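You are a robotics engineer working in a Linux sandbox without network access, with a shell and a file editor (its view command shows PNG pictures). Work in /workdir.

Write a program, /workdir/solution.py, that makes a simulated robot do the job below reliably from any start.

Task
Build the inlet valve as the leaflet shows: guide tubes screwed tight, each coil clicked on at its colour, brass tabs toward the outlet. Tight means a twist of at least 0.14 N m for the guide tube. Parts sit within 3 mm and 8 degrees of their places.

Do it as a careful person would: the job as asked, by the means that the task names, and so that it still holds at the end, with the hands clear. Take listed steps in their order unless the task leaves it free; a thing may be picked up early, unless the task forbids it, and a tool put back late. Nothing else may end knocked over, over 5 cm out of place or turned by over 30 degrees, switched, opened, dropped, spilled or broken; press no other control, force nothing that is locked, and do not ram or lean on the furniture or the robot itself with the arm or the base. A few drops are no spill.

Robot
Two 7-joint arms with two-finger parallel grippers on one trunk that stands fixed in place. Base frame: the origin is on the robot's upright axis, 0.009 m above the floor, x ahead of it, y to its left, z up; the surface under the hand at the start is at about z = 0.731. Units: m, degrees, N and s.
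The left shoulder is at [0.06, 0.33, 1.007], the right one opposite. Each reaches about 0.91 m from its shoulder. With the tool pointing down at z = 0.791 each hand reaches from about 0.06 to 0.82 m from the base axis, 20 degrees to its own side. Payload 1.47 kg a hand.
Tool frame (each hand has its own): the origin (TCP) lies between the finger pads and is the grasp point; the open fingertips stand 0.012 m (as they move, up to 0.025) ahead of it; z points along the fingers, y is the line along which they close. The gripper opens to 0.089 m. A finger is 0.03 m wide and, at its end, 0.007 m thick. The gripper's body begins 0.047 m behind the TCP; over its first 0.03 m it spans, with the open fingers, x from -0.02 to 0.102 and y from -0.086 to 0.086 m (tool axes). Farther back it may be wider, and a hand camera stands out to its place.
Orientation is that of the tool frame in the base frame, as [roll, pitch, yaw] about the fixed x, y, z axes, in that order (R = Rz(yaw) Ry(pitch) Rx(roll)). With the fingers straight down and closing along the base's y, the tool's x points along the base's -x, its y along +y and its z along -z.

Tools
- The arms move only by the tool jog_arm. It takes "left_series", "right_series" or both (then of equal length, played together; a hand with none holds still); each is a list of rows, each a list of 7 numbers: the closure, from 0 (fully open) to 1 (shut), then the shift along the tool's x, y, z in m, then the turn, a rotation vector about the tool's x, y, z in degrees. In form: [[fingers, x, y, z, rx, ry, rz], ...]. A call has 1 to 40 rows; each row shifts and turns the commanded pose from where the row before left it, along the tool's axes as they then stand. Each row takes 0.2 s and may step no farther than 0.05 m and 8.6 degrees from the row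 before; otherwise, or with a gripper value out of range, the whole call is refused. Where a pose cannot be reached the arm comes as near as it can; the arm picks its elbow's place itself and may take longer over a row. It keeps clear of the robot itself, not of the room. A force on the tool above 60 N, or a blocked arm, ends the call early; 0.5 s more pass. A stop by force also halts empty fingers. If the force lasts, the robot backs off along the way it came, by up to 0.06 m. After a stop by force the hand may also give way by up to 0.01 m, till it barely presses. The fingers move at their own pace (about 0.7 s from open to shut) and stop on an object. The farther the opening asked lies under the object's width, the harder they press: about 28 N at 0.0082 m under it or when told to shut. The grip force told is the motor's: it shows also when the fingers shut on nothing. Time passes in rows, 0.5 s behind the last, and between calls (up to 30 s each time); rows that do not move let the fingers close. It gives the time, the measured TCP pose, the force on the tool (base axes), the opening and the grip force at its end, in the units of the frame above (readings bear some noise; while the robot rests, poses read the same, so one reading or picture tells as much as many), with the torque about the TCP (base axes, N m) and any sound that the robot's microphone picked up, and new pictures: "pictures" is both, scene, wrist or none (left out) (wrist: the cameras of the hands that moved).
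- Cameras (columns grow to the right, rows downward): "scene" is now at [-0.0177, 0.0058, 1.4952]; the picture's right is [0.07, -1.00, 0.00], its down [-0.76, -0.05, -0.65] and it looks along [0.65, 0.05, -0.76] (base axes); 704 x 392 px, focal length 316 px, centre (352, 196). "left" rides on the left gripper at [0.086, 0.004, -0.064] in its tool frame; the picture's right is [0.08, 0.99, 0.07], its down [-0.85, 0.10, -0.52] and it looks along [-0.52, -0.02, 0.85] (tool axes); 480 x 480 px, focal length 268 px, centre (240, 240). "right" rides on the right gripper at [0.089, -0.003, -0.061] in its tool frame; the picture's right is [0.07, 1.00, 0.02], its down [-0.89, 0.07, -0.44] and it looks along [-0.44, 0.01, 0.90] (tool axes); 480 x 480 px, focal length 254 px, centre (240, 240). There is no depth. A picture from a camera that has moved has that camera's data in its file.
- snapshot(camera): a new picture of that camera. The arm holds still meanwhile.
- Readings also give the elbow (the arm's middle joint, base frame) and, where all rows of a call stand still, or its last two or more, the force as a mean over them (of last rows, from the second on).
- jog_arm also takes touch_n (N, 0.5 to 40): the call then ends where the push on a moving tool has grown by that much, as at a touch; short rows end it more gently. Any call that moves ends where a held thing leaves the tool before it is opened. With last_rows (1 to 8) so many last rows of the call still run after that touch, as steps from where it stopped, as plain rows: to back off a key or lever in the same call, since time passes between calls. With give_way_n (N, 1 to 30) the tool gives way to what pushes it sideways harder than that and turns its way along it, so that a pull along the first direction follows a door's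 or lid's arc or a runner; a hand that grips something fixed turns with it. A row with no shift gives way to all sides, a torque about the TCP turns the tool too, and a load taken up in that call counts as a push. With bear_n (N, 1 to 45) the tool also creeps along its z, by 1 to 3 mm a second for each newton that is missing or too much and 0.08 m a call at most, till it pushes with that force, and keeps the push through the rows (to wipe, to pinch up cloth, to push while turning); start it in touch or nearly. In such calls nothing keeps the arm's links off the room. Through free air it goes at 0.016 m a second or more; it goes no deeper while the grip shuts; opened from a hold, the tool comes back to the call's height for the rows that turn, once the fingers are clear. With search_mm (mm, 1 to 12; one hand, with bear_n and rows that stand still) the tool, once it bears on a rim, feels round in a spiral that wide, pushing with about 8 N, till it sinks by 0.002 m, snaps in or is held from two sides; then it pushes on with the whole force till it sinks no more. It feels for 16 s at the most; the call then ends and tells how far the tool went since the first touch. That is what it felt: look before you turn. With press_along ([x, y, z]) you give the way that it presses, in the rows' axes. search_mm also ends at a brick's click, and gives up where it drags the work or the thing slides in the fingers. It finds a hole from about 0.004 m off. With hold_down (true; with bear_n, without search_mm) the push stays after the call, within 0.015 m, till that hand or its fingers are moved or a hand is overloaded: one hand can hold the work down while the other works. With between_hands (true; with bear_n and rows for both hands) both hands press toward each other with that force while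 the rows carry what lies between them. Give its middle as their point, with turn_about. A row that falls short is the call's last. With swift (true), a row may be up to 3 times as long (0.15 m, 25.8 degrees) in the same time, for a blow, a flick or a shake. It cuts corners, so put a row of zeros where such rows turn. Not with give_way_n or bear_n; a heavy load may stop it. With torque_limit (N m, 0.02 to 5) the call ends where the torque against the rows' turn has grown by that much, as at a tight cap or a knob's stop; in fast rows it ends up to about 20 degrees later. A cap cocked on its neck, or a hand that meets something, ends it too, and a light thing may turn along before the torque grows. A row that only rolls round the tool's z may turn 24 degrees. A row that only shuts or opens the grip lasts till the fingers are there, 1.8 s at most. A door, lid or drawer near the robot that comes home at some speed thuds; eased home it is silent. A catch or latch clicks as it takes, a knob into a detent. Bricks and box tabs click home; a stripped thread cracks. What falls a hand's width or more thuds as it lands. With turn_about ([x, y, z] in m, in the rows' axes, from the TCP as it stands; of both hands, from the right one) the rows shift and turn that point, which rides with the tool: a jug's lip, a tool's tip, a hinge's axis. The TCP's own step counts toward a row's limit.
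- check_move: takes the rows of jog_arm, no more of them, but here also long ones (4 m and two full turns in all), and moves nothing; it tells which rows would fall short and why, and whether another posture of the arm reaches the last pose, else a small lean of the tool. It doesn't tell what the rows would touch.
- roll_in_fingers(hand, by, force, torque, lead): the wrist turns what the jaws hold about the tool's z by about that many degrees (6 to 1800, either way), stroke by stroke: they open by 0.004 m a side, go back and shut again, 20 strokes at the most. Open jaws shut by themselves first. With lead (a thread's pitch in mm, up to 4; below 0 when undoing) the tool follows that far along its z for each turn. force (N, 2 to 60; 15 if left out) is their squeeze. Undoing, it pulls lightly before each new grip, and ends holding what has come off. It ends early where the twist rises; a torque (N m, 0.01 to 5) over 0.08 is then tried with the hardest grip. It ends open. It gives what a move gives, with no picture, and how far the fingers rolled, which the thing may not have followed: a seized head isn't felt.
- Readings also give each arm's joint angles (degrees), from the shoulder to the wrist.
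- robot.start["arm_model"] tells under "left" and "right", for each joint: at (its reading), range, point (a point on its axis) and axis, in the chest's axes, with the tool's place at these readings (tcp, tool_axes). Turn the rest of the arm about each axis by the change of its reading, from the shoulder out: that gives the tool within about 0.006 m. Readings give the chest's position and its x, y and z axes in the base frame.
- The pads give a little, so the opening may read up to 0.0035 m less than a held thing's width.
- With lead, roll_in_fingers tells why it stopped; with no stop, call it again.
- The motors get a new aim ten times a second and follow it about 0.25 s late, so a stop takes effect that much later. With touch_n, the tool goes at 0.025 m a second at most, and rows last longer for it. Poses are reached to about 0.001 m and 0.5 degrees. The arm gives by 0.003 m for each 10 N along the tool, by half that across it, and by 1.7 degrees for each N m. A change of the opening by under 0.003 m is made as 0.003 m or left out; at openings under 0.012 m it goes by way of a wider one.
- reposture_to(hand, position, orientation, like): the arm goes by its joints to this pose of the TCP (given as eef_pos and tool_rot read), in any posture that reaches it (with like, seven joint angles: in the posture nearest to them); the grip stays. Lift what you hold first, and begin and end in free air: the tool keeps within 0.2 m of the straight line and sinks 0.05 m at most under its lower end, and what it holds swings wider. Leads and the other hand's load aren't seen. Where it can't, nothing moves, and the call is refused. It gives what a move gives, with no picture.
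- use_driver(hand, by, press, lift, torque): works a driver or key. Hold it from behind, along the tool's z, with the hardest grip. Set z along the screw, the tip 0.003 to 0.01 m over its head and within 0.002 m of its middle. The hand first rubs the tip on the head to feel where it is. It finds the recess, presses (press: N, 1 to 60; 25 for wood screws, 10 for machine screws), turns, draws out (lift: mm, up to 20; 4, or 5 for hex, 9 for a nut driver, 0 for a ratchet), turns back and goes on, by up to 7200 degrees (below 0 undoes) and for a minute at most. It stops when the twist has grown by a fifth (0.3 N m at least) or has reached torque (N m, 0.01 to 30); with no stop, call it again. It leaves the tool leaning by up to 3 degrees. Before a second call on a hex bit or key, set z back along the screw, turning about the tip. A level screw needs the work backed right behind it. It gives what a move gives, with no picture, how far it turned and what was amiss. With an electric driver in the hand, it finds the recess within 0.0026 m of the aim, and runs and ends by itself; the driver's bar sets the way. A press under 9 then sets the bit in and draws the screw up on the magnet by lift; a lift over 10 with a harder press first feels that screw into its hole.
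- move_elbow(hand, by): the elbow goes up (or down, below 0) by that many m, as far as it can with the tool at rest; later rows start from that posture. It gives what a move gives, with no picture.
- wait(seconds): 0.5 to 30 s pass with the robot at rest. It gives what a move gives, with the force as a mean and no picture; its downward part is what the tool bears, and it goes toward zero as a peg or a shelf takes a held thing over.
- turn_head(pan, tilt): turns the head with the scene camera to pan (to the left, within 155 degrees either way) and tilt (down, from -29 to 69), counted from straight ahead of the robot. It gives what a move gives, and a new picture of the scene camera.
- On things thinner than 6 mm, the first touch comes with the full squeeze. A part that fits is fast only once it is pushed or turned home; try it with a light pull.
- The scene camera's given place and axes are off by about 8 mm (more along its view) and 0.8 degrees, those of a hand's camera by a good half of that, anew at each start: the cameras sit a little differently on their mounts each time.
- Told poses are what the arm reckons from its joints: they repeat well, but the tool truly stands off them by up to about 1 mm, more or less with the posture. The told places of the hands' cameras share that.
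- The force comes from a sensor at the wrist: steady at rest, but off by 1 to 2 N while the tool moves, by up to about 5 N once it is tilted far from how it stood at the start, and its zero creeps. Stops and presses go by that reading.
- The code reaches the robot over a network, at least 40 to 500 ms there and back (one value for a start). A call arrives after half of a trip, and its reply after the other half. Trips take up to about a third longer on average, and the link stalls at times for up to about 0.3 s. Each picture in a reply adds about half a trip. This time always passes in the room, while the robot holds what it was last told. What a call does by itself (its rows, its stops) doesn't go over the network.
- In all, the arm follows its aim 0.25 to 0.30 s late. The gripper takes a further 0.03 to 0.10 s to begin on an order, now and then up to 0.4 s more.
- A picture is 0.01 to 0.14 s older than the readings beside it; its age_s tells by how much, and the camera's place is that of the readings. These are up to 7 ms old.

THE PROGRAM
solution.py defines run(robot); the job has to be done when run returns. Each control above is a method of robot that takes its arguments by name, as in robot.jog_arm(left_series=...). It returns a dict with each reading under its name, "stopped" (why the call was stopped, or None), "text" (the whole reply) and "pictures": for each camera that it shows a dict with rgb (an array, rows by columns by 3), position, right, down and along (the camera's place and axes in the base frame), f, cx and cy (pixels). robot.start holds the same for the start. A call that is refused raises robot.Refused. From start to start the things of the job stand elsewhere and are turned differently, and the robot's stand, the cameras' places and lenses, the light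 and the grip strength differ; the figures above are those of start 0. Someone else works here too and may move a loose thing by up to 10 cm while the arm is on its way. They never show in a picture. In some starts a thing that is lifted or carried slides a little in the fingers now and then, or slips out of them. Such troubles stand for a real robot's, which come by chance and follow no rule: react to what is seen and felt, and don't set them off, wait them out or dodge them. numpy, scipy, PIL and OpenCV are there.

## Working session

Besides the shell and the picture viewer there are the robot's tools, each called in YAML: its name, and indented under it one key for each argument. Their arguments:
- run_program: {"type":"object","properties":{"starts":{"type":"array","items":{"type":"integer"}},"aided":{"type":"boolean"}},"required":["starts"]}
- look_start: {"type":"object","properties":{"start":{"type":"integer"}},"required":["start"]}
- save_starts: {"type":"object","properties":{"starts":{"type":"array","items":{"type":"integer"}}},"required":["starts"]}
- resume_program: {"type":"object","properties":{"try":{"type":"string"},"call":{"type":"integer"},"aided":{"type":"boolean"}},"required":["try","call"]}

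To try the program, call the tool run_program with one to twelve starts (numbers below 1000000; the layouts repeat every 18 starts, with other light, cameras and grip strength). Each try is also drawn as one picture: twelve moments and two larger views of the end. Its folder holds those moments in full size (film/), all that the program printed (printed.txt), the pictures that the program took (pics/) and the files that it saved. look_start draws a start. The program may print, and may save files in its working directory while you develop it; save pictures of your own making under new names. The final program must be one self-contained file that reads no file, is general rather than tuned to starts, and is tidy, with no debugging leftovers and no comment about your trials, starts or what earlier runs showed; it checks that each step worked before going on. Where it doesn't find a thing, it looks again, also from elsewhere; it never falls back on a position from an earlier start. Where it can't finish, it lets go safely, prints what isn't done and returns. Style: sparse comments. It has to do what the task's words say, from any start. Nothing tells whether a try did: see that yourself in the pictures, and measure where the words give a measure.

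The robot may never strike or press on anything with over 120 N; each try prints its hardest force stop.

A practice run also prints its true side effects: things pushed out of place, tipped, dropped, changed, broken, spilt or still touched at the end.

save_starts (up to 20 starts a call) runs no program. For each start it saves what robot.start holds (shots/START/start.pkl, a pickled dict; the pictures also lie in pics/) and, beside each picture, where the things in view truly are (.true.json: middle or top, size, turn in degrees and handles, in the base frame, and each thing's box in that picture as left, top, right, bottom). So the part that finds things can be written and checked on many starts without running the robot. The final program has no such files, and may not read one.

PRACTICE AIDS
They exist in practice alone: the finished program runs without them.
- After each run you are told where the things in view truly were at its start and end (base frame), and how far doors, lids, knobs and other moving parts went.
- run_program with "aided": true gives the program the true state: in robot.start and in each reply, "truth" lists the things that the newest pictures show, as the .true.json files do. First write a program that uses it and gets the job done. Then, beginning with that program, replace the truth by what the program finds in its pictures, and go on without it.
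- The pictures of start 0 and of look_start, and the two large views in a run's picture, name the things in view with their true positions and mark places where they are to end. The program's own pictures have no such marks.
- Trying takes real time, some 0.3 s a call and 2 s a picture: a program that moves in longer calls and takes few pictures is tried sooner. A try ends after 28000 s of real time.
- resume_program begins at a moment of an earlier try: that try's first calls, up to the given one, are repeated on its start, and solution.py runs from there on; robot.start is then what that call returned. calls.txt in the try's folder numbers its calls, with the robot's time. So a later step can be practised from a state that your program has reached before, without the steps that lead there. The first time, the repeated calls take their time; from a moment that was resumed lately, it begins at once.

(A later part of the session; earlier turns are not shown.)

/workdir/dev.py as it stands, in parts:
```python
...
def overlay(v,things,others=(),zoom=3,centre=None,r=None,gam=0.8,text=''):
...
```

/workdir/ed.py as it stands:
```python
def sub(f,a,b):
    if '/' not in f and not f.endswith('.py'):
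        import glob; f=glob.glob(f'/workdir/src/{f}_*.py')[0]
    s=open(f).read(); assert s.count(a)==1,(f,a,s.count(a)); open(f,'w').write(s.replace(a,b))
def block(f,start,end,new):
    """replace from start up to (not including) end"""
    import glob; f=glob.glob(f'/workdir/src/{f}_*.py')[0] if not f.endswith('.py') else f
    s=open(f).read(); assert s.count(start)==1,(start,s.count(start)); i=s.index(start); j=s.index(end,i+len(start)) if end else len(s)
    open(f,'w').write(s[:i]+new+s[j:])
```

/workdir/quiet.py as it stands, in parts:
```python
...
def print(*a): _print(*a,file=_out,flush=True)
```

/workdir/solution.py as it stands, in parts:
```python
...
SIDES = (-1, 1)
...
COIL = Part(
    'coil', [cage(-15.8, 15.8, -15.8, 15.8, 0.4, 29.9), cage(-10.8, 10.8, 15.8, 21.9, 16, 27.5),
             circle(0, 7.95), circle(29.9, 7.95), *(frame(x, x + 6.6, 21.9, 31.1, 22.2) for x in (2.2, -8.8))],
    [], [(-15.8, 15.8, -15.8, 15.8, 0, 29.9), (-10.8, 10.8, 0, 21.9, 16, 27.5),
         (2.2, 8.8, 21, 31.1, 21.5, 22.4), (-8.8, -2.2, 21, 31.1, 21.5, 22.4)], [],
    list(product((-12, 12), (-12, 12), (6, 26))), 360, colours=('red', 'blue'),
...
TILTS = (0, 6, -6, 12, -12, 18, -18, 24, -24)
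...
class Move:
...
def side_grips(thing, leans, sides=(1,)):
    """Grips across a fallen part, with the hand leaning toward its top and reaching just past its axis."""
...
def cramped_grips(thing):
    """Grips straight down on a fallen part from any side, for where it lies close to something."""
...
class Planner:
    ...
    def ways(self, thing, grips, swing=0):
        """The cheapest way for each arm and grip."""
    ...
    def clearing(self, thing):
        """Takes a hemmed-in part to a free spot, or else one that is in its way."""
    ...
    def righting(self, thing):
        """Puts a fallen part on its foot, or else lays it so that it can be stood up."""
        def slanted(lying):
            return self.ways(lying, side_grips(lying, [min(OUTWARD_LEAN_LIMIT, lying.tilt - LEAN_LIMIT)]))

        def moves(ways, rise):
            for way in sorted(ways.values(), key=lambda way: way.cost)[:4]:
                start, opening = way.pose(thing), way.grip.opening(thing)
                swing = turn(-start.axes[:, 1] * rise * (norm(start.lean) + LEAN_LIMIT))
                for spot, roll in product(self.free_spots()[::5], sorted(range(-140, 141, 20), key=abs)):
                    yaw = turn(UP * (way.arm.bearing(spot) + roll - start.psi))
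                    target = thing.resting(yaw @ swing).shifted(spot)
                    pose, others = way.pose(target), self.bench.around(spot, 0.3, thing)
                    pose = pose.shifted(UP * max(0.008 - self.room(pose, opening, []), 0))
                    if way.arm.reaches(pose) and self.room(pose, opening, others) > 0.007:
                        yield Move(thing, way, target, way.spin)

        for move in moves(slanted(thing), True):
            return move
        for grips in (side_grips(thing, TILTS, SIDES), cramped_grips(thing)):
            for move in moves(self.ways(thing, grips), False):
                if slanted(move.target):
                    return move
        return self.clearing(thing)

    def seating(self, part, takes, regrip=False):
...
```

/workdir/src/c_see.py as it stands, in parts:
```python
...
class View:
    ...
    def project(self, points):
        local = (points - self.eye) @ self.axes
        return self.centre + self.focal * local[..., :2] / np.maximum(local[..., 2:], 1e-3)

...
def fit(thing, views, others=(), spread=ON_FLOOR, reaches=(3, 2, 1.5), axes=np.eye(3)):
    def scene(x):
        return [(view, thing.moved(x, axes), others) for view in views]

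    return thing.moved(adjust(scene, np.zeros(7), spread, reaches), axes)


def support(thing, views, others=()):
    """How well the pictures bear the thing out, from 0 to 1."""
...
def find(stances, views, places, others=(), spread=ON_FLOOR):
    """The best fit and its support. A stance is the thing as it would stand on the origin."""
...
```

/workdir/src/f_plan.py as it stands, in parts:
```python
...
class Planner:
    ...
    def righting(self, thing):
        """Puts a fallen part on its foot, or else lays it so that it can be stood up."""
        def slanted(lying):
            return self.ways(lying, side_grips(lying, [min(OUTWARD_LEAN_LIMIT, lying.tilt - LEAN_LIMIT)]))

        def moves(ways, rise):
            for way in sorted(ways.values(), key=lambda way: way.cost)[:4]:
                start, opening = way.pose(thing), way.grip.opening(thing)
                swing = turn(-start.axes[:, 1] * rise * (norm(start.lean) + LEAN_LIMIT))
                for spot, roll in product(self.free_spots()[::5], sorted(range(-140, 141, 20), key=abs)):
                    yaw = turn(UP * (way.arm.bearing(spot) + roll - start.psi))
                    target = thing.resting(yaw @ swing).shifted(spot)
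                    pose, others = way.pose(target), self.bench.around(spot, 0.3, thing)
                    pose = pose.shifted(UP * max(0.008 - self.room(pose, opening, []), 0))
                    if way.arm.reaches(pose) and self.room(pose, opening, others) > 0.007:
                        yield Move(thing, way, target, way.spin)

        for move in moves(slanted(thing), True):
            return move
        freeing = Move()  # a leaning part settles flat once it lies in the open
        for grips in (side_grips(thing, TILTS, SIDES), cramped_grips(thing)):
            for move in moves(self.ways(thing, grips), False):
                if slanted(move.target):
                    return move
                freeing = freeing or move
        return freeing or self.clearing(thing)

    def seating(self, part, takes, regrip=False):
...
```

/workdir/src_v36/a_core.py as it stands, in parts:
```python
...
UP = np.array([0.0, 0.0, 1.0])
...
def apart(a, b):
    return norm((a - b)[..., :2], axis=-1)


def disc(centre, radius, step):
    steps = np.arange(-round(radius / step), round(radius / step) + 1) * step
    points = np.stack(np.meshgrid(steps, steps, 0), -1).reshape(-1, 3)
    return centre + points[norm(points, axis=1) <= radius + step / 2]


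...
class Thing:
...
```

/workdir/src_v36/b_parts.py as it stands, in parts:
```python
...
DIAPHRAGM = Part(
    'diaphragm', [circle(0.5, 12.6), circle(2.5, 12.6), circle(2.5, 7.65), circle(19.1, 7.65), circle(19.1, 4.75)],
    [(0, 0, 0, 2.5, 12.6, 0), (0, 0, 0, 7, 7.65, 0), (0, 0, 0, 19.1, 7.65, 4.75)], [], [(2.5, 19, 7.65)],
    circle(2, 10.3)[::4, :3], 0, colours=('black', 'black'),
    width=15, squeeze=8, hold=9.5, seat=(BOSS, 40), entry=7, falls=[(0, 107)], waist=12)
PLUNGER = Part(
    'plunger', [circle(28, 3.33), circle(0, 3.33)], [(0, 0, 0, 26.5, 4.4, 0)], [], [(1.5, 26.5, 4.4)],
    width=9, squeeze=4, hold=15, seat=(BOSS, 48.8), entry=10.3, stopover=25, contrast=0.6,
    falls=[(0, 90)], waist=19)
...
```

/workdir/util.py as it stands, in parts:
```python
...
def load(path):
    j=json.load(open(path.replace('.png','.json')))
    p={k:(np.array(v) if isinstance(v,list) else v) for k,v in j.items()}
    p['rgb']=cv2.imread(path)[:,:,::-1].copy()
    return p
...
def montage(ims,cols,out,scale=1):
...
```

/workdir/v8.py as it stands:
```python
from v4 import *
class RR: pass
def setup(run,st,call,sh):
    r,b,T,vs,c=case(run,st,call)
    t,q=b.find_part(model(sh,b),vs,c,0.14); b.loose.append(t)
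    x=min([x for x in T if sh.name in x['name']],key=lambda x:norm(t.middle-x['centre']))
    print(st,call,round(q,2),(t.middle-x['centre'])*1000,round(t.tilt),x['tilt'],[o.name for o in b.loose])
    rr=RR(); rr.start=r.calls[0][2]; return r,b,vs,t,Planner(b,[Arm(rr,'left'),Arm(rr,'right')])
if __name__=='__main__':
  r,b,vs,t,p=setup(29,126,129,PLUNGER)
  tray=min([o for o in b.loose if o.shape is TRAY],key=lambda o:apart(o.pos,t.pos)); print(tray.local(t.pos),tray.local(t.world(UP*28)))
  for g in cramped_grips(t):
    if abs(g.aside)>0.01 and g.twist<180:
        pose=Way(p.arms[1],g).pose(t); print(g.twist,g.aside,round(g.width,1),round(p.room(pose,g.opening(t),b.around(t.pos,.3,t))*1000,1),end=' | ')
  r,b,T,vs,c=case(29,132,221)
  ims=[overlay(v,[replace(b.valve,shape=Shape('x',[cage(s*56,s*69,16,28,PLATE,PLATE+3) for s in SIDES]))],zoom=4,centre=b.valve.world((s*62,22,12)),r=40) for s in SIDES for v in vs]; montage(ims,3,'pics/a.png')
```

View /workdir/pics/a.png

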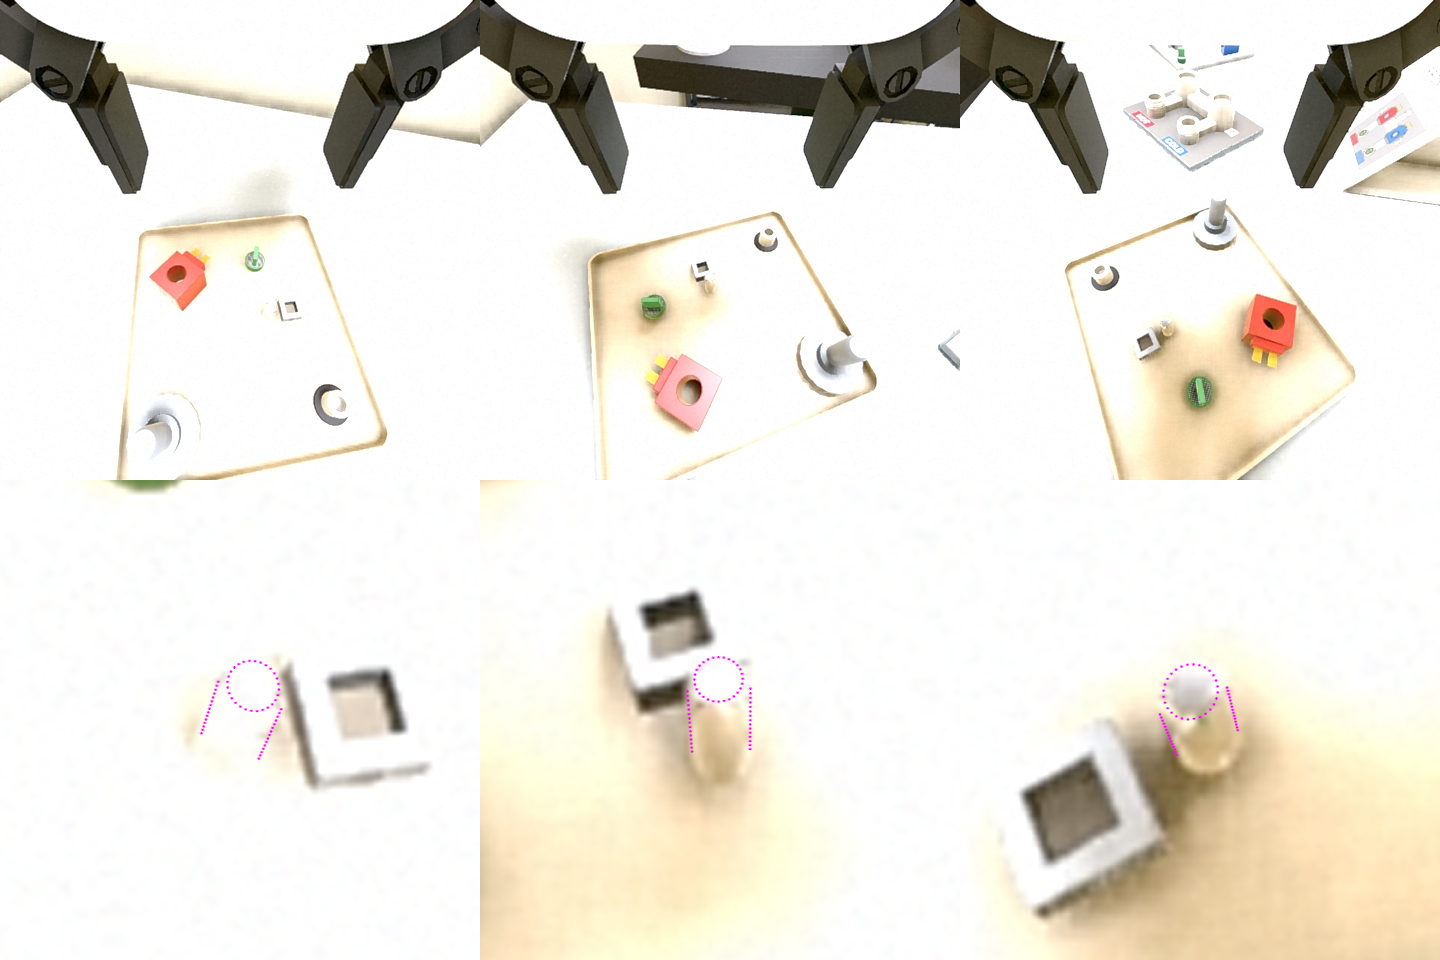

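```bash
cd /workdir && python3 - <<'E'
from ed import *
sub('f',"""        for grips in (side_grips(thing, TILTS, SIDES), cramped_grips(thing)):
            for move in moves(self.ways(thing, grips), False):
                if slanted(move.target):
                    return move
        return self.clearing(thing)
""","""        freeing = Move()  # a leaning part settles flat once it lies in the open
        for grips in (side_grips(thing, TILTS, SIDES), cramped_grips(thing)):
            for move in moves(self.ways(thing, grips), False):
                if slanted(move.target):
                    return move
                freeing = freeing or move
        return freeing or self.clearing(thing)
""")
E
cat > v19.py <<'E'
from v8 import *
r,b,vs,t,p=setup(36,149,475,COIL)
t0=time.time()
try:
    m=p.righting(t); print('OK',round(float(m.take.grip.tilt)),m.target.pos,round(time.time()-t0,1))
except Exception as e: print('ERR',e)
E
timeout 500 python3 v19.py 2>&1 | cut -c1-200 | tail -4
cat src/*.py > solution.py && cp solution.py final_v3.py && rm -rf src_v37 && cp -r src src_v37 && python3 -c "import solution; print('ok')"; awk 'length>120' solution.py; python3 -m pyflakes solution.py 2>&1 | head -5; grep -nE "truth|pickle|open\(|_log|TEST" solution.py | head; grep -n "#" solution.py | grep -v -- "--" | cut -c1-150
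```

```text
149 475 0.73 [-1.42 -7.01  0.69] 158 158 ['tray', 'tray', 'red coil']
OK -182 [0.45 0.02 0.77] 18.4
ok
python3.13: No module named pyflakes
102:    rounds: list = ()  # x, y, z0, z1, radius, bore
103:    blocks: list = ()  # x0, x1, y0, y1, z0, z1
104:    flanks: list = ()  # z0, z1, radius of a cylinder's outline
105:    spots: list = ()  # points that show its colour
106:    period: int = 0  # the turn after which it looks the same; 0 if round
107:    floor: tuple = ()  # half length, half width and height of a face that parts can lie on
218:    width: float = 0  # between the jaws
219:    squeeze: float = 0  # how far the jaws are driven under that width
220:    hold: float = 0  # height of the fingertips over its foot
221:    spins: tuple = (0,)  # headings of the tool on it
222:    seat: tuple = ()  # y and z of its foot on the valve
223:    rest: float = 0  # how much higher it stands until it is screwed or clicked
224:    entry: float = 0  # how far it goes down after it first meets the valve
225:    stopover: float = 8  # the cost of setting it down on the way
226:    contrast: float = 1  # how well its edges show
227:    falls: tuple = ()  # spin and tilt of the ways it can lie
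228:    waist: float = 0  # where it is taken then, from its foot
475:        if thing.shape in (VALVE, TRAY):  # pale enough to vanish in glare
545:    if fits and fits[0].shape is COIL:  # nearly a cube: only the tabs tell its faces apart
737:HALF_WIDTH = 0.57  # free of walls on either side of the valve
744:        self.mounted, self.fastened = [], []  # pairs of a part and a side
746:        self.hunches = []  # places worth a closer look
888:        if thing and thing.shape is PLUNGER and thing.axes[:, 2] @ (-1, 0, 5) < 0:  # both ends are alike
947:    spin: float  # about the part's axis
948:    tilt: float  # about the line along which the jaws close
949:    hold: float  # the point on the part's axis that the fingers aim at, in mm
950:    bite: float  # how far the fingertips pass that point
951:    width: float  # of the part there, in mm
952:    aside: float = 0  # how far their middle lies off that point, toward the camera
953:    across: float = 0  # and along the line of the jaws
954:    scant: float = 0  # how much less of the part it takes than the best grip
955:    twist: float = 0  # a further turn about the fingers
956:    cant: float = 0  # and a last tilt, onto their corners
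981:    spin: float = 0  # a turn that leaves the part looking the same
993:    spin: float = 0  # of the target, as in a way
995:    side: int = 0  # of the valve, if the target is a seat
1055:        self.blocked = []  # poses that the fingers could not get down to
1147:        freeing = Move()  # a leaning part settles flat once it lies in the open
1184:GIVE = 0.0005  # m for each N of side force, so that a coil does not bind on its tube
1193:        self.arm = None  # the one at work; the other is parked
1194:        self.held = None  # the part in its fingers, in the tool's frame
1370:        if thing.fallen and arm.grip < 5:  # it may have turned square to the jaws
```

run_program:
  starts: [186,187,188,189,190,191,192,193,194,195]

```text
start 186: the program ran to its end; ended at 892 s after 293 calls; force stops 0; side effects: none; picture: runs/040_start186/film.png
truly, at the start (base frame, m): inlet valve body middle [0.628, 0.124, 0.757], turned -81.0 degrees; diaphragm middle [0.574, 0.463, 0.747], turned 2.0 degrees; plunger middle [0.549, 0.396, 0.751], turned 68.0 degrees; filter screen middle [0.552, 0.351, 0.749], turned 80.0 degrees; diaphragm middle [0.62, -0.096, 0.747], turned -174.0 degrees; plunger middle [0.555, -0.156, 0.751], turned -174.0 degrees; filter screen middle [0.528, -0.23, 0.749], turned 96.0 degrees; guide tube middle [0.672, 0.451, 0.765], turned 98.0 degrees; red coil middle [0.63, 0.339, 0.752], turned -172.0 degrees; guide tube middle [0.671, -0.183, 0.765], turned 163.0 degrees; blue coil middle [0.624, -0.258, 0.752], turned -1.0 degrees; beige parts tray middle [0.617, -0.186, 0.74], turned -122.0 degrees
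truly, at the end (base frame, m): inlet valve body middle [0.629, 0.124, 0.757], turned -81.0 degrees; filter screen middle [0.6, 0.079, 0.77], turned -80.0 degrees; filter screen middle [0.587, 0.156, 0.77], turned 100.0 degrees; guide tube middle [0.657, 0.089, 0.802], turned 90.0 degrees; red coil middle [0.651, 0.167, 0.812], turned -81.0 degrees; guide tube middle [0.644, 0.166, 0.802], turned -114.0 degrees; blue coil middle [0.664, 0.09, 0.812], turned -81.0 degrees; white parts tray middle [0.619, 0.399, 0.74], turned -100.0 degrees; beige parts tray middle [0.618, -0.186, 0.74], turned -122.0 degrees

start 187: the program ran to its end; ended at 898 s after 263 calls; force stops 0; side effects: none; picture: runs/040_start187/film.png
truly, at the start (base frame, m): inlet valve body middle [0.638, -0.129, 0.755], turned -65.0 degrees; diaphragm middle [0.563, 0.218, 0.745], turned -17.0 degrees; plunger middle [0.566, 0.164, 0.75], turned 164.0 degrees; filter screen middle [0.592, 0.117, 0.748], turned 132.0 degrees; diaphragm middle [0.534, -0.302, 0.745], turned 31.0 degrees; plunger middle [0.527, -0.372, 0.75], turned 134.0 degrees; filter screen middle [0.523, -0.398, 0.748], turned -130.0 degrees; guide tube middle [0.647, 0.198, 0.764], turned 155.0 degrees; red coil middle [0.641, -0.395, 0.751], turned 140.0 degrees; guide tube middle [0.642, -0.322, 0.764], turned 62.0 degrees; blue coil middle [0.672, 0.103, 0.751], turned -64.0 degrees; beige parts tray middle [0.588, -0.352, 0.739], turned -97.0 degrees; white parts tray middle [0.627, 0.165, 0.739], turned -87.0 degrees
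truly, at the end (base frame, m): inlet valve body middle [0.638, -0.129, 0.755], turned -65.0 degrees; filter screen middle [0.589, -0.109, 0.769], turned 115.0 degrees; filter screen middle [0.622, -0.18, 0.769], turned 115.0 degrees; guide tube middle [0.674, -0.156, 0.801], turned 168.0 degrees; red coil middle [0.648, -0.081, 0.81], turned -65.0 degrees; guide tube middle [0.641, -0.085, 0.801], turned 166.0 degrees; blue coil middle [0.681, -0.152, 0.81], turned -65.0 degrees; beige parts tray middle [0.588, -0.352, 0.739], turned -97.0 degrees; white parts tray middle [0.627, 0.165, 0.739], turned -87.0 degrees

start 188: the program ran to its end; ended at 846 s after 268 calls; force stops 0; side effects: none; picture: runs/040_start188/film.png
truly, at the start (base frame, m): inlet valve body middle [0.614, 0.133, 0.763], turned -108.0 degrees; diaphragm middle [0.478, 0.423, 0.753], turned -61.0 degrees; plunger middle [0.528, 0.344, 0.757], turned 169.0 degrees; filter screen middle [0.526, 0.316, 0.755], turned 133.0 degrees; diaphragm middle [0.602, -0.14, 0.753], turned -12.0 degrees; plunger middle [0.563, -0.193, 0.757], turned 101.0 degrees; filter screen middle [0.523, -0.229, 0.755], turned 63.0 degrees; guide tube middle [0.585, 0.448, 0.772], turned -111.0 degrees; red coil middle [0.63, 0.375, 0.758], turned 131.0 degrees; guide tube middle [0.674, -0.207, 0.772], turned 124.0 degrees; blue coil middle [0.63, -0.262, 0.758], turned 111.0 degrees; white parts tray middle [0.567, 0.39, 0.746], turned -63.0 degrees; beige parts tray middle [0.611, -0.212, 0.746], turned -128.0 degrees
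truly, at the end (base frame, m): inlet valve body middle [0.614, 0.133, 0.763], turned -108.0 degrees; filter screen middle [0.591, 0.184, 0.778], turned -108.0 degrees; filter screen middle [0.565, 0.106, 0.778], turned 72.0 degrees; guide tube middle [0.649, 0.165, 0.811], turned -164.0 degrees; red coil middle [0.657, 0.162, 0.821], turned -108.0 degrees; guide tube middle [0.623, 0.087, 0.811], turned 132.0 degrees; blue coil middle [0.631, 0.084, 0.821], turned -109.0 degrees; white parts tray middle [0.567, 0.391, 0.746], turned -63.0 degrees; beige parts tray middle [0.611, -0.212, 0.746], turned -128.0 degrees

start 189: the program ran to its end; ended at 927 s after 303 calls; force stops 0; side effects: none; picture: runs/040_start189/film.png
truly, at the start (base frame, m): inlet valve body middle [0.653, 0.105, 0.765], turned -82.0 degrees; diaphragm middle [0.607, 0.415, 0.756], turned 158.0 degrees; plunger middle [0.61, 0.381, 0.76], turned 169.0 degrees; filter screen middle [0.609, 0.323, 0.758], turned 143.0 degrees; diaphragm middle [0.591, -0.178, 0.756], turned -34.0 degrees; plunger middle [0.588, -0.245, 0.76], turned 28.0 degrees; filter screen middle [0.585, -0.296, 0.758], turned 133.0 degrees; guide tube middle [0.701, 0.413, 0.774], turned 100.0 degrees; red coil middle [0.697, 0.315, 0.761], turned 170.0 degrees; guide tube middle [0.695, -0.222, 0.774], turned -162.0 degrees; blue coil middle [0.636, -0.294, 0.761], turned 77.0 degrees
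truly, at the end (base frame, m): inlet valve body middle [0.653, 0.105, 0.765], turned -82.0 degrees; filter screen middle [0.624, 0.062, 0.779], turned 98.0 degrees; filter screen middle [0.613, 0.138, 0.779], turned -82.0 degrees; guide tube middle [0.68, 0.07, 0.81], turned -68.0 degrees; red coil middle [0.677, 0.147, 0.819], turned -82.0 degrees; guide tube middle [0.669, 0.146, 0.81], turned 74.0 degrees; blue coil middle [0.687, 0.071, 0.819], turned -82.0 degrees; white parts tray middle [0.649, 0.365, 0.749], turned -93.0 degrees; beige parts tray middle [0.636, -0.24, 0.749], turned -106.0 degrees

start 190: the program ran to its end; ended at 920 s after 274 calls; force stops 0; side effects: none; picture: runs/040_start190/film.png
truly, at the start (base frame, m): inlet valve body middle [0.649, 0.036, 0.77], turned -105.0 degrees; diaphragm middle [0.66, 0.439, 0.76], turned -126.0 degrees; plunger middle [0.639, 0.393, 0.764], turned 176.0 degrees; filter screen middle [0.632, 0.32, 0.762], turned -177.0 degrees; diaphragm middle [0.636, -0.176, 0.76], turned -159.0 degrees; plunger middle [0.652, -0.215, 0.764], turned -107.0 degrees; filter screen middle [0.641, -0.275, 0.762], turned 73.0 degrees; guide tube middle [0.749, 0.417, 0.778], turned -136.0 degrees; red coil middle [0.736, 0.354, 0.765], turned -155.0 degrees; guide tube middle [0.739, -0.145, 0.778], turned -47.0 degrees; blue coil middle [0.751, -0.219, 0.765], turned -92.0 degrees; beige parts tray middle [0.696, -0.205, 0.753], turned -77.0 degrees; white parts tray middle [0.7, 0.389, 0.753], turned -89.0 degrees
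truly, at the end (base frame, m): inlet valve body middle [0.649, 0.036, 0.77], turned -105.0 degrees; filter screen middle [0.624, 0.083, 0.783], turned 75.0 degrees; filter screen middle [0.604, 0.007, 0.783], turned 75.0 degrees; guide tube middle [0.68, 0.068, 0.815], turned -105.0 degrees; red coil middle [0.687, 0.066, 0.825], turned -105.0 degrees; guide tube middle [0.66, -0.008, 0.815], turned 31.0 degrees; blue coil middle [0.667, -0.009, 0.825], turned -105.0 degrees; white parts tray middle [0.7, 0.389, 0.753], turned -89.0 degrees; beige parts tray middle [0.696, -0.205, 0.753], turned -77.0 degrees

start 191: the program ran to its end; ended at 956 s after 270 calls; force stops 0; side effects: none; picture: runs/040_start191/film.png
truly, at the start (base frame, m): inlet valve body middle [0.623, -0.053, 0.772], turned -98.0 degrees; diaphragm middle [0.652, 0.261, 0.762], turned 44.0 degrees; plunger middle [0.622, 0.177, 0.766], turned -103.0 degrees; filter screen middle [0.612, 0.139, 0.764], turned -12.0 degrees; diaphragm middle [0.63, -0.279, 0.762], turned 4.0 degrees; plunger middle [0.64, -0.346, 0.766], turned 113.0 degrees; filter screen middle [0.602, -0.397, 0.764], turned 16.0 degrees; guide tube middle [0.706, 0.222, 0.78], turned 124.0 degrees; red coil middle [0.702, -0.409, 0.767], turned 41.0 degrees; guide tube middle [0.7, -0.309, 0.78], turned -33.0 degrees; blue coil middle [0.709, 0.101, 0.767], turned -156.0 degrees; beige parts tray middle [0.66, -0.359, 0.756], turned -99.0 degrees
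truly, at the end (base frame, m): inlet valve body middle [0.623, -0.054, 0.772], turned -98.0 degrees; filter screen middle [0.584, -0.086, 0.785], turned -98.0 degrees; filter screen middle [0.593, -0.012, 0.785], turned 81.0 degrees; guide tube middle [0.649, -0.02, 0.815], turned 102.0 degrees; red coil middle [0.656, -0.021, 0.824], turned -98.0 degrees; guide tube middle [0.638, -0.094, 0.815], turned -9.0 degrees; blue coil middle [0.645, -0.095, 0.824], turned -98.0 degrees; beige parts tray middle [0.66, -0.359, 0.756], turned -99.0 degrees; white parts tray middle [0.683, 0.179, 0.756], turned -99.0 degrees

start 192: the program ran to its end; ended at 870 s after 262 calls; force stops 0; side effects: none; picture: runs/040_start192/film.png
truly, at the start (base frame, m): inlet valve body middle [0.622, 0.035, 0.76], turned -120.0 degrees; diaphragm middle [0.587, 0.368, 0.75], turned 9.0 degrees; plunger middle [0.598, 0.276, 0.755], turned 112.0 degrees; filter screen middle [0.582, 0.229, 0.753], turned -169.0 degrees; diaphragm middle [0.58, -0.17, 0.75], turned -7.0 degrees; plunger middle [0.565, -0.264, 0.755], turned 107.0 degrees; filter screen middle [0.537, -0.292, 0.753], turned -141.0 degrees; guide tube middle [0.678, 0.354, 0.768], turned 17.0 degrees; red coil middle [0.661, 0.222, 0.756], turned 10.0 degrees; guide tube middle [0.663, -0.233, 0.768], turned -28.0 degrees; blue coil middle [0.631, -0.305, 0.756], turned -114.0 degrees; beige parts tray middle [0.618, -0.248, 0.744], turned -101.0 degrees
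truly, at the end (base frame, m): inlet valve body middle [0.622, 0.035, 0.76], turned -120.0 degrees; filter screen middle [0.572, 0.02, 0.773], turned 60.0 degrees; filter screen middle [0.61, 0.086, 0.773], turned -120.0 degrees; guide tube middle [0.621, -0.009, 0.805], turned 143.0 degrees; red coil middle [0.666, 0.054, 0.814], turned -120.0 degrees; guide tube middle [0.66, 0.058, 0.805], turned 141.0 degrees; blue coil middle [0.628, -0.012, 0.814], turned -120.0 degrees; beige parts tray middle [0.618, -0.248, 0.744], turned -101.0 degrees; white parts tray middle [0.639, 0.292, 0.744], turned -100.0 degrees

start 193: the program ran to its end; ended at 1218 s after 379 calls; force stops 0; side effects: none; picture: runs/040_start193/film.png
truly, at the start (base frame, m): inlet valve body middle [0.69, -0.008, 0.755], turned -102.0 degrees; diaphragm middle [0.613, 0.307, 0.745], turned -16.0 degrees; plunger middle [0.603, 0.26, 0.75], turned 46.0 degrees; filter screen middle [0.57, 0.17, 0.748], turned -15.0 degrees; diaphragm middle [0.646, -0.284, 0.745], turned -169.0 degrees; plunger middle [0.675, -0.279, 0.75], turned -49.0 degrees; filter screen middle [0.712, -0.36, 0.748], turned -50.0 degrees; guide tube middle [0.705, 0.277, 0.763], turned -174.0 degrees; red coil middle [0.672, 0.203, 0.75], turned -165.0 degrees; guide tube middle [0.715, -0.235, 0.763], turned -156.0 degrees; blue coil middle [0.782, -0.276, 0.75], turned 37.0 degrees; white parts tray middle [0.648, 0.229, 0.739], turned -100.0 degrees
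truly, at the end (base frame, m): inlet valve body middle [0.69, -0.008, 0.755], turned -102.0 degrees; filter screen middle [0.665, 0.035, 0.767], turned -102.0 degrees; filter screen middle [0.649, -0.036, 0.767], turned 78.0 degrees; guide tube middle [0.717, 0.024, 0.797], turned -14.0 degrees; red coil middle [0.724, 0.022, 0.806], turned -102.0 degrees; guide tube middle [0.703, -0.048, 0.797], turned 23.0 degrees; blue coil middle [0.709, -0.049, 0.806], turned -102.0 degrees; white parts tray middle [0.648, 0.229, 0.739], turned -100.0 degrees; beige parts tray middle [0.714, -0.28, 0.739], turned -55.0 degrees

start 194: the program ran to its end; ended at 931 s after 281 calls; force stops 0; side effects: none; picture: runs/040_start194/film.png
truly, at the start (base frame, m): inlet valve body middle [0.616, 0.019, 0.768], turned -115.0 degrees; diaphragm middle [0.673, 0.291, 0.759], turned 88.0 degrees; plunger middle [0.678, 0.22, 0.763], turned 111.0 degrees; filter screen middle [0.673, 0.195, 0.761], turned -67.0 degrees; diaphragm middle [0.642, -0.193, 0.759], turned 64.0 degrees; filter screen middle [0.606, -0.316, 0.761], turned -116.0 degrees; guide tube middle [0.75, 0.273, 0.776], turned -15.0 degrees; red coil middle [0.711, -0.325, 0.764], turned 17.0 degrees; guide tube middle [0.718, -0.207, 0.776], turned -83.0 degrees; blue coil middle [0.749, 0.186, 0.764], turned -149.0 degrees
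truly, at the end (base frame, m): inlet valve body middle [0.614, 0.022, 0.768], turned -118.0 degrees; filter screen middle [0.566, 0.005, 0.781], turned -118.0 degrees; filter screen middle [0.601, 0.071, 0.781], turned -118.0 degrees; guide tube middle [0.65, 0.045, 0.812], turned 134.0 degrees; red coil middle [0.657, 0.042, 0.821], turned -118.0 degrees; guide tube middle [0.616, -0.021, 0.812], turned 110.0 degrees; blue coil middle [0.622, -0.024, 0.821], turned -117.0 degrees; beige parts tray middle [0.673, -0.264, 0.752], turned -89.0 degrees; white parts tray middle [0.704, 0.235, 0.752], turned -87.0 degrees

start 195: the program ran to its end; ended at 1005 s after 319 calls; force stops 0; side effects: none; picture: runs/040_start195/film.png
truly, at the start (base frame, m): inlet valve body middle [0.661, 0.141, 0.77], turned -49.0 degrees; diaphragm middle [0.598, 0.456, 0.759], turned -13.0 degrees; plunger middle [0.601, 0.42, 0.764], turned 42.0 degrees; filter screen middle [0.632, 0.349, 0.762], turned 169.0 degrees; diaphragm middle [0.589, -0.133, 0.759], turned 31.0 degrees; plunger middle [0.654, -0.18, 0.764], turned 58.0 degrees; filter screen middle [0.683, -0.225, 0.762], turned -78.0 degrees; guide tube middle [0.682, 0.511, 0.779], turned -178.0 degrees; red coil middle [0.737, -0.183, 0.765], turned 164.0 degrees; guide tube middle [0.695, -0.073, 0.779], turned 173.0 degrees; blue coil middle [0.724, 0.4, 0.765], turned 102.0 degrees
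truly, at the end (base frame, m): inlet valve body middle [0.661, 0.141, 0.77], turned -49.0 degrees; filter screen middle [0.659, 0.086, 0.784], turned 131.0 degrees; filter screen middle [0.606, 0.148, 0.784], turned -49.0 degrees; guide tube middle [0.706, 0.126, 0.818], turned -148.0 degrees; red coil middle [0.658, 0.193, 0.828], turned -49.0 degrees; guide tube middle [0.652, 0.188, 0.818], turned -66.0 degrees; blue coil middle [0.712, 0.131, 0.828], turned -50.0 degrees; white parts tray middle [0.658, 0.444, 0.753], turned -58.0 degrees; beige parts tray middle [0.678, -0.168, 0.753], turned -60.0 degrees
```

```bash
cd /workdir && cat v11.py v12.py | cut -c1-240; cat runs/040_start*/printed.txt | head -5
```

```text
import glob,json,cv2,os,numpy as np
from util import montage
V={164:(.611,-.004,.79),165:(.681,-.101,.79),166:(.687,-.02,.785),167:(.636,.025,.785),168:(.629,.124,.785),169:(.638,-.129,.78),170:(.614,.133,.79),171:(.654,.106,.79),172:(.649,.035,.795),173:(.623,-.053,.8)}
ims=[]
for st,P in V.items():
    F=sorted(glob.glob(f'runs/032_start{st}/pics/*t.png'),key=lambda f:int(os.path.basename(f).split('_')[0]))
    im=cv2.resize(cv2.imread(F[-1])[::-1,::-1,::-1],(300,300),interpolation=cv2.INTER_AREA); cv2.putText(im,str(st),(3,16),0,.6,(255,0,255),2); ims.append(im)
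montage(ims,5,'pics/a.png')
import glob,json,cv2,os,numpy as np
from util import montage
ims=[]
for st in range(164,174):
    F=sorted(glob.glob(f'runs/032_start{st}/pics/*t.png'),key=lambda f:int(os.path.basename(f).split('_')[0]))[2:]
    J=[json.load(open(f[:-3]+'json')) for f in F]; h=np.array([np.degrees(np.arctan2(j['right'][1],j['right'][0])) for j in J]); z=np.array([j['position'][2] for j in J])
    d=(np.diff(h)+180)%360-180; S=[]; i=10
    while i<len(F)-2:
        if 75<abs(d[i])<125 and 75<abs(d[i+1])<125 and d[i]*d[i+1]>0 and z[i:i+3].min()>0.92: S.append(i); i+=3
        else: i+=1
    print(st,len(F),S)
    for k,i in enumerate(S):
        if k>=2 and i-S[k-1]>3:
            for n in (i-1,i+1):
                im=cv2.resize(cv2.imread(F[n])[::-1,::-1,::-1][60:400,70:410],(250,250),interpolation=cv2.INTER_AREA); cv2.putText(im,f'{st}:{n}',(3,240),0,.6,(255,0,255),2); ims.append(im)
montage(ims,6,'pics/a.png')
```

```bash
cd /workdir && rm -f pics/a.png pics/b.png && sed -e 's/range(164,174)/range(186,196)/; s/032_start/040_start/' v12.py > v24.py && python3 v24.py | cut -c1-160 && cat > v25.py <<'E'
import glob,json,cv2,os,numpy as np
from util import montage
# tube xy at the end and valve middle z
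T={186:((.657,.089),(.644,.166),.757),187:((.674,-.156),(.641,-.085),.755),188:((.649,.165),(.623,.087),.763),189:((.68,.07),(.669,.146),.765),190:((.68,.068),(.66,-.008),.77),191:((.649,-.02),(.638,-.094),.772),192:((.621,-.009),(.66,.058),.76),193:((.717,.024),(.703,-.048),.755),194:((.65,.045),(.616,-.021),.768),195:((.706,.126),(.652,.188),.77)}
from dev import *
ims=[]
for st,(a,b,z) in T.items():
    F=sorted(glob.glob(f'runs/040_start{st}/pics/*t.png'),key=lambda f:int(os.path.basename(f).split('_')[0]))[20:]
    best={}
    for f in F:
        p=json.load(open(f[:-3]+'json'))
        if apart(np.array(p['position']),np.array([*np.mean([a,b],0),0]))>.17: continue
        p['rgb']=cv2.imread(f)[:,:,::-1].copy(); v=View(p)
        for k,xy in enumerate((a,b)):
            pos=np.array([*xy,z+.0255]); u=v.project(pos)
            if not(40<u[0]<440 and 40<u[1]<270) or apart(v.eye,pos)<.05: continue
            t,q=find([Thing(PLUNGER,np.zeros(3))],[v],disc(pos,.005,.001),spread=(2,2,1,0,0,0,0))
            d=support(fit(Thing(DIAPHRAGM,t.pos-UP*.0088),[v],[t],(1,1,1,0,0,0,2)),[v],[t])
            if q*d>best.get(k,(0,))[0]: best[k]=(q*d,v,t,os.path.basename(f)[:3])
    for k in (0,1):
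        _,v,t,n=best[k]; im=overlay(v,[],zoom=3,centre=t.pos+UP*.006,r=45)[::-1,::-1].copy(); cv2.putText(im,f'{st}:{n}',(3,18),0,.6,(255,0,255),2); ims.append(im)
montage(ims,5,'pics/b.png')
E
timeout 560 python3 v25.py 2>&1 | tail -3 | cut -c1-200
```

```text
186 76 [11, 15]
187 76 [11, 15]
188 66 [11, 15]
189 83 [11, 15]
190 67 [11, 15]
191 72 [11, 15, 35]
192 71 [11, 15, 20]
193 90 [11, 15, 21, 63]
194 79 [11, 15, 31, 70]
195 96 [11, 15, 20, 53]
```

View /workdir/pics/a.png

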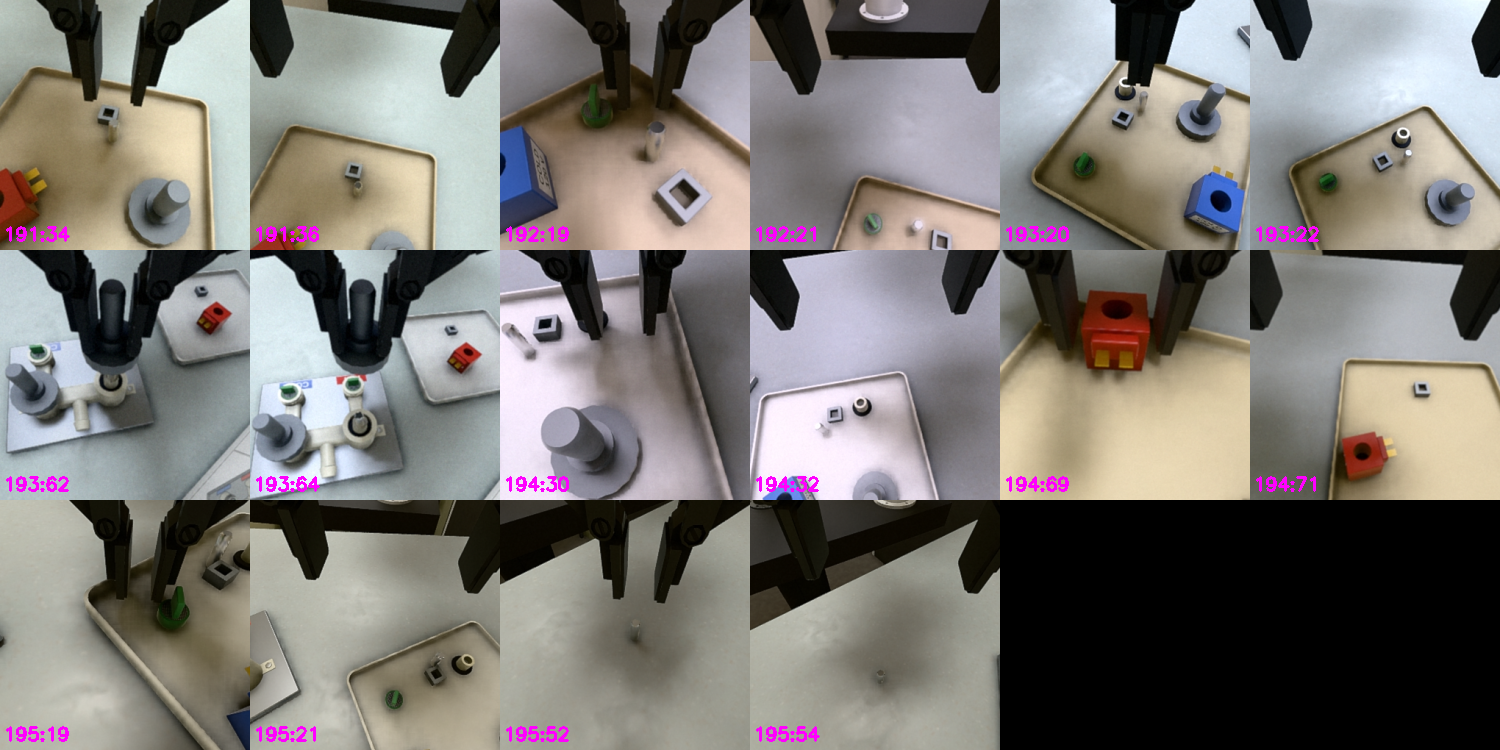

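View /workdir/pics/b.png

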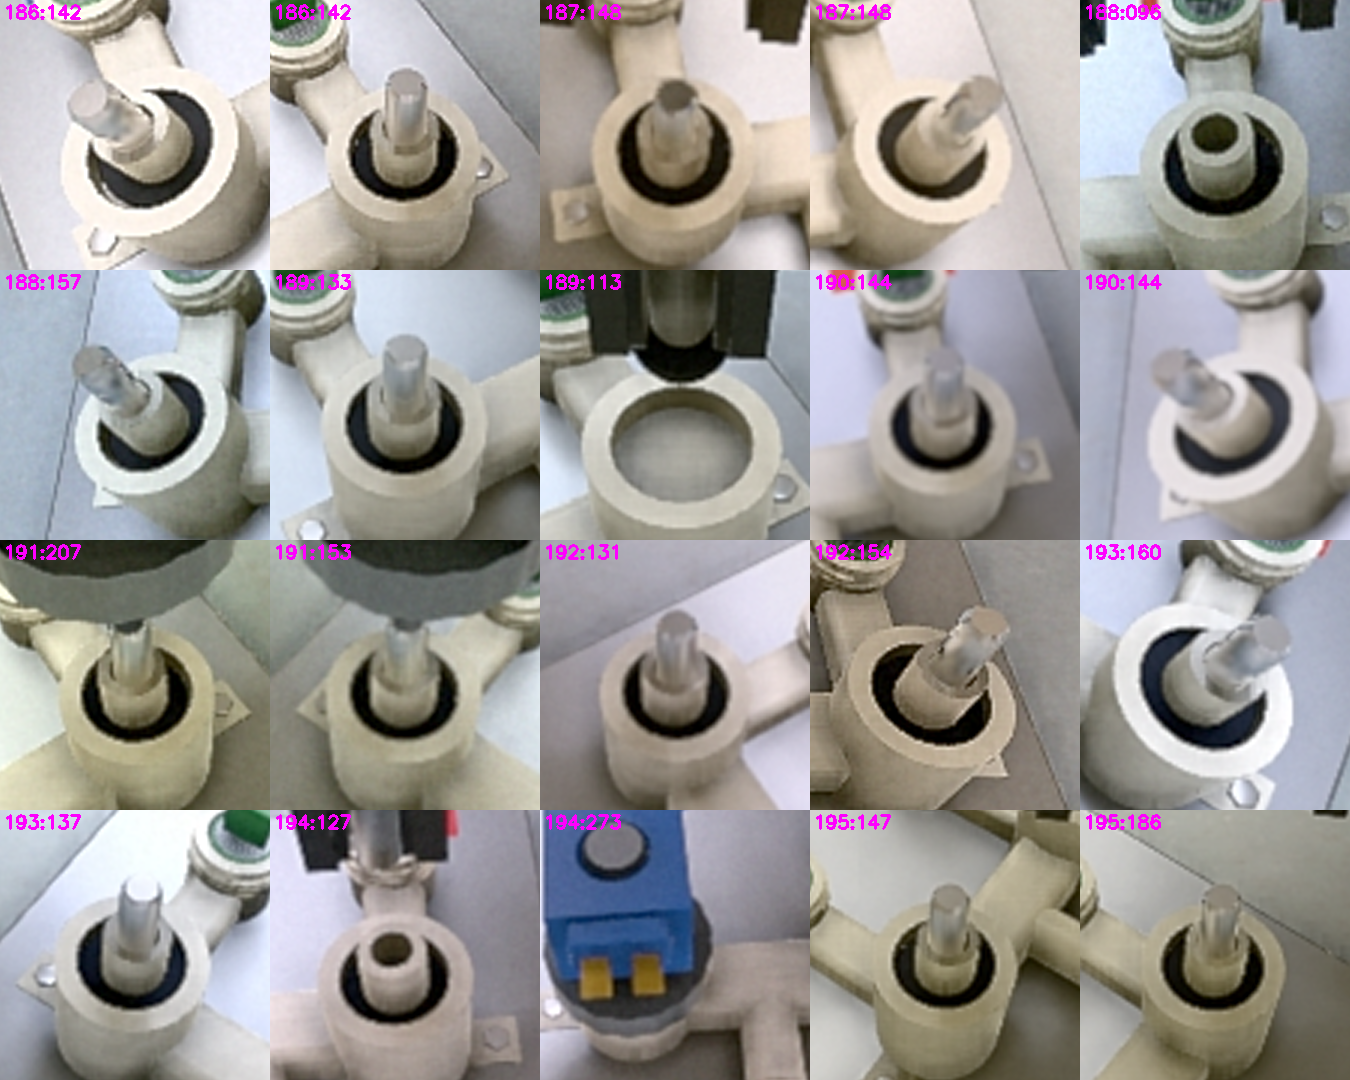

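```bash
cd /workdir && cmp solution.py final_v3.py && echo "clean build in place"; rm -f pics/a.png && cat > v26.py <<'E'
import glob,cv2,os
from util import montage
def files(st): return sorted(glob.glob(f'runs/040_start{st}/pics/*t.png'),key=lambda f:int(os.path.basename(f).split('_')[0]))[2:]
def num(f): return int(os.path.basename(f)[:3])
ims=[]
def add(st,F):
    for f in F:
        im=cv2.resize(cv2.imread(f)[::-1,::-1,::-1][100:440,70:410],(300,300),interpolation=cv2.INTER_AREA); cv2.putText(im,f'{st}:{num(f)}',(3,290),0,.6,(255,0,255),2); ims.append(im)
add(188,[f for f in files(188) if num(f)<=157][-5:-2])
add(189,[f for f in files(189) if num(f)>133][3:6])
add(194,[f for f in files(194) if num(f)>127][:6])
add(193,files(193)[18:24])
add(194,files(194)[67:73])
montage(ims,6,'pics/a.png')
E
python3 v26.py
```

```text
clean build in place
```

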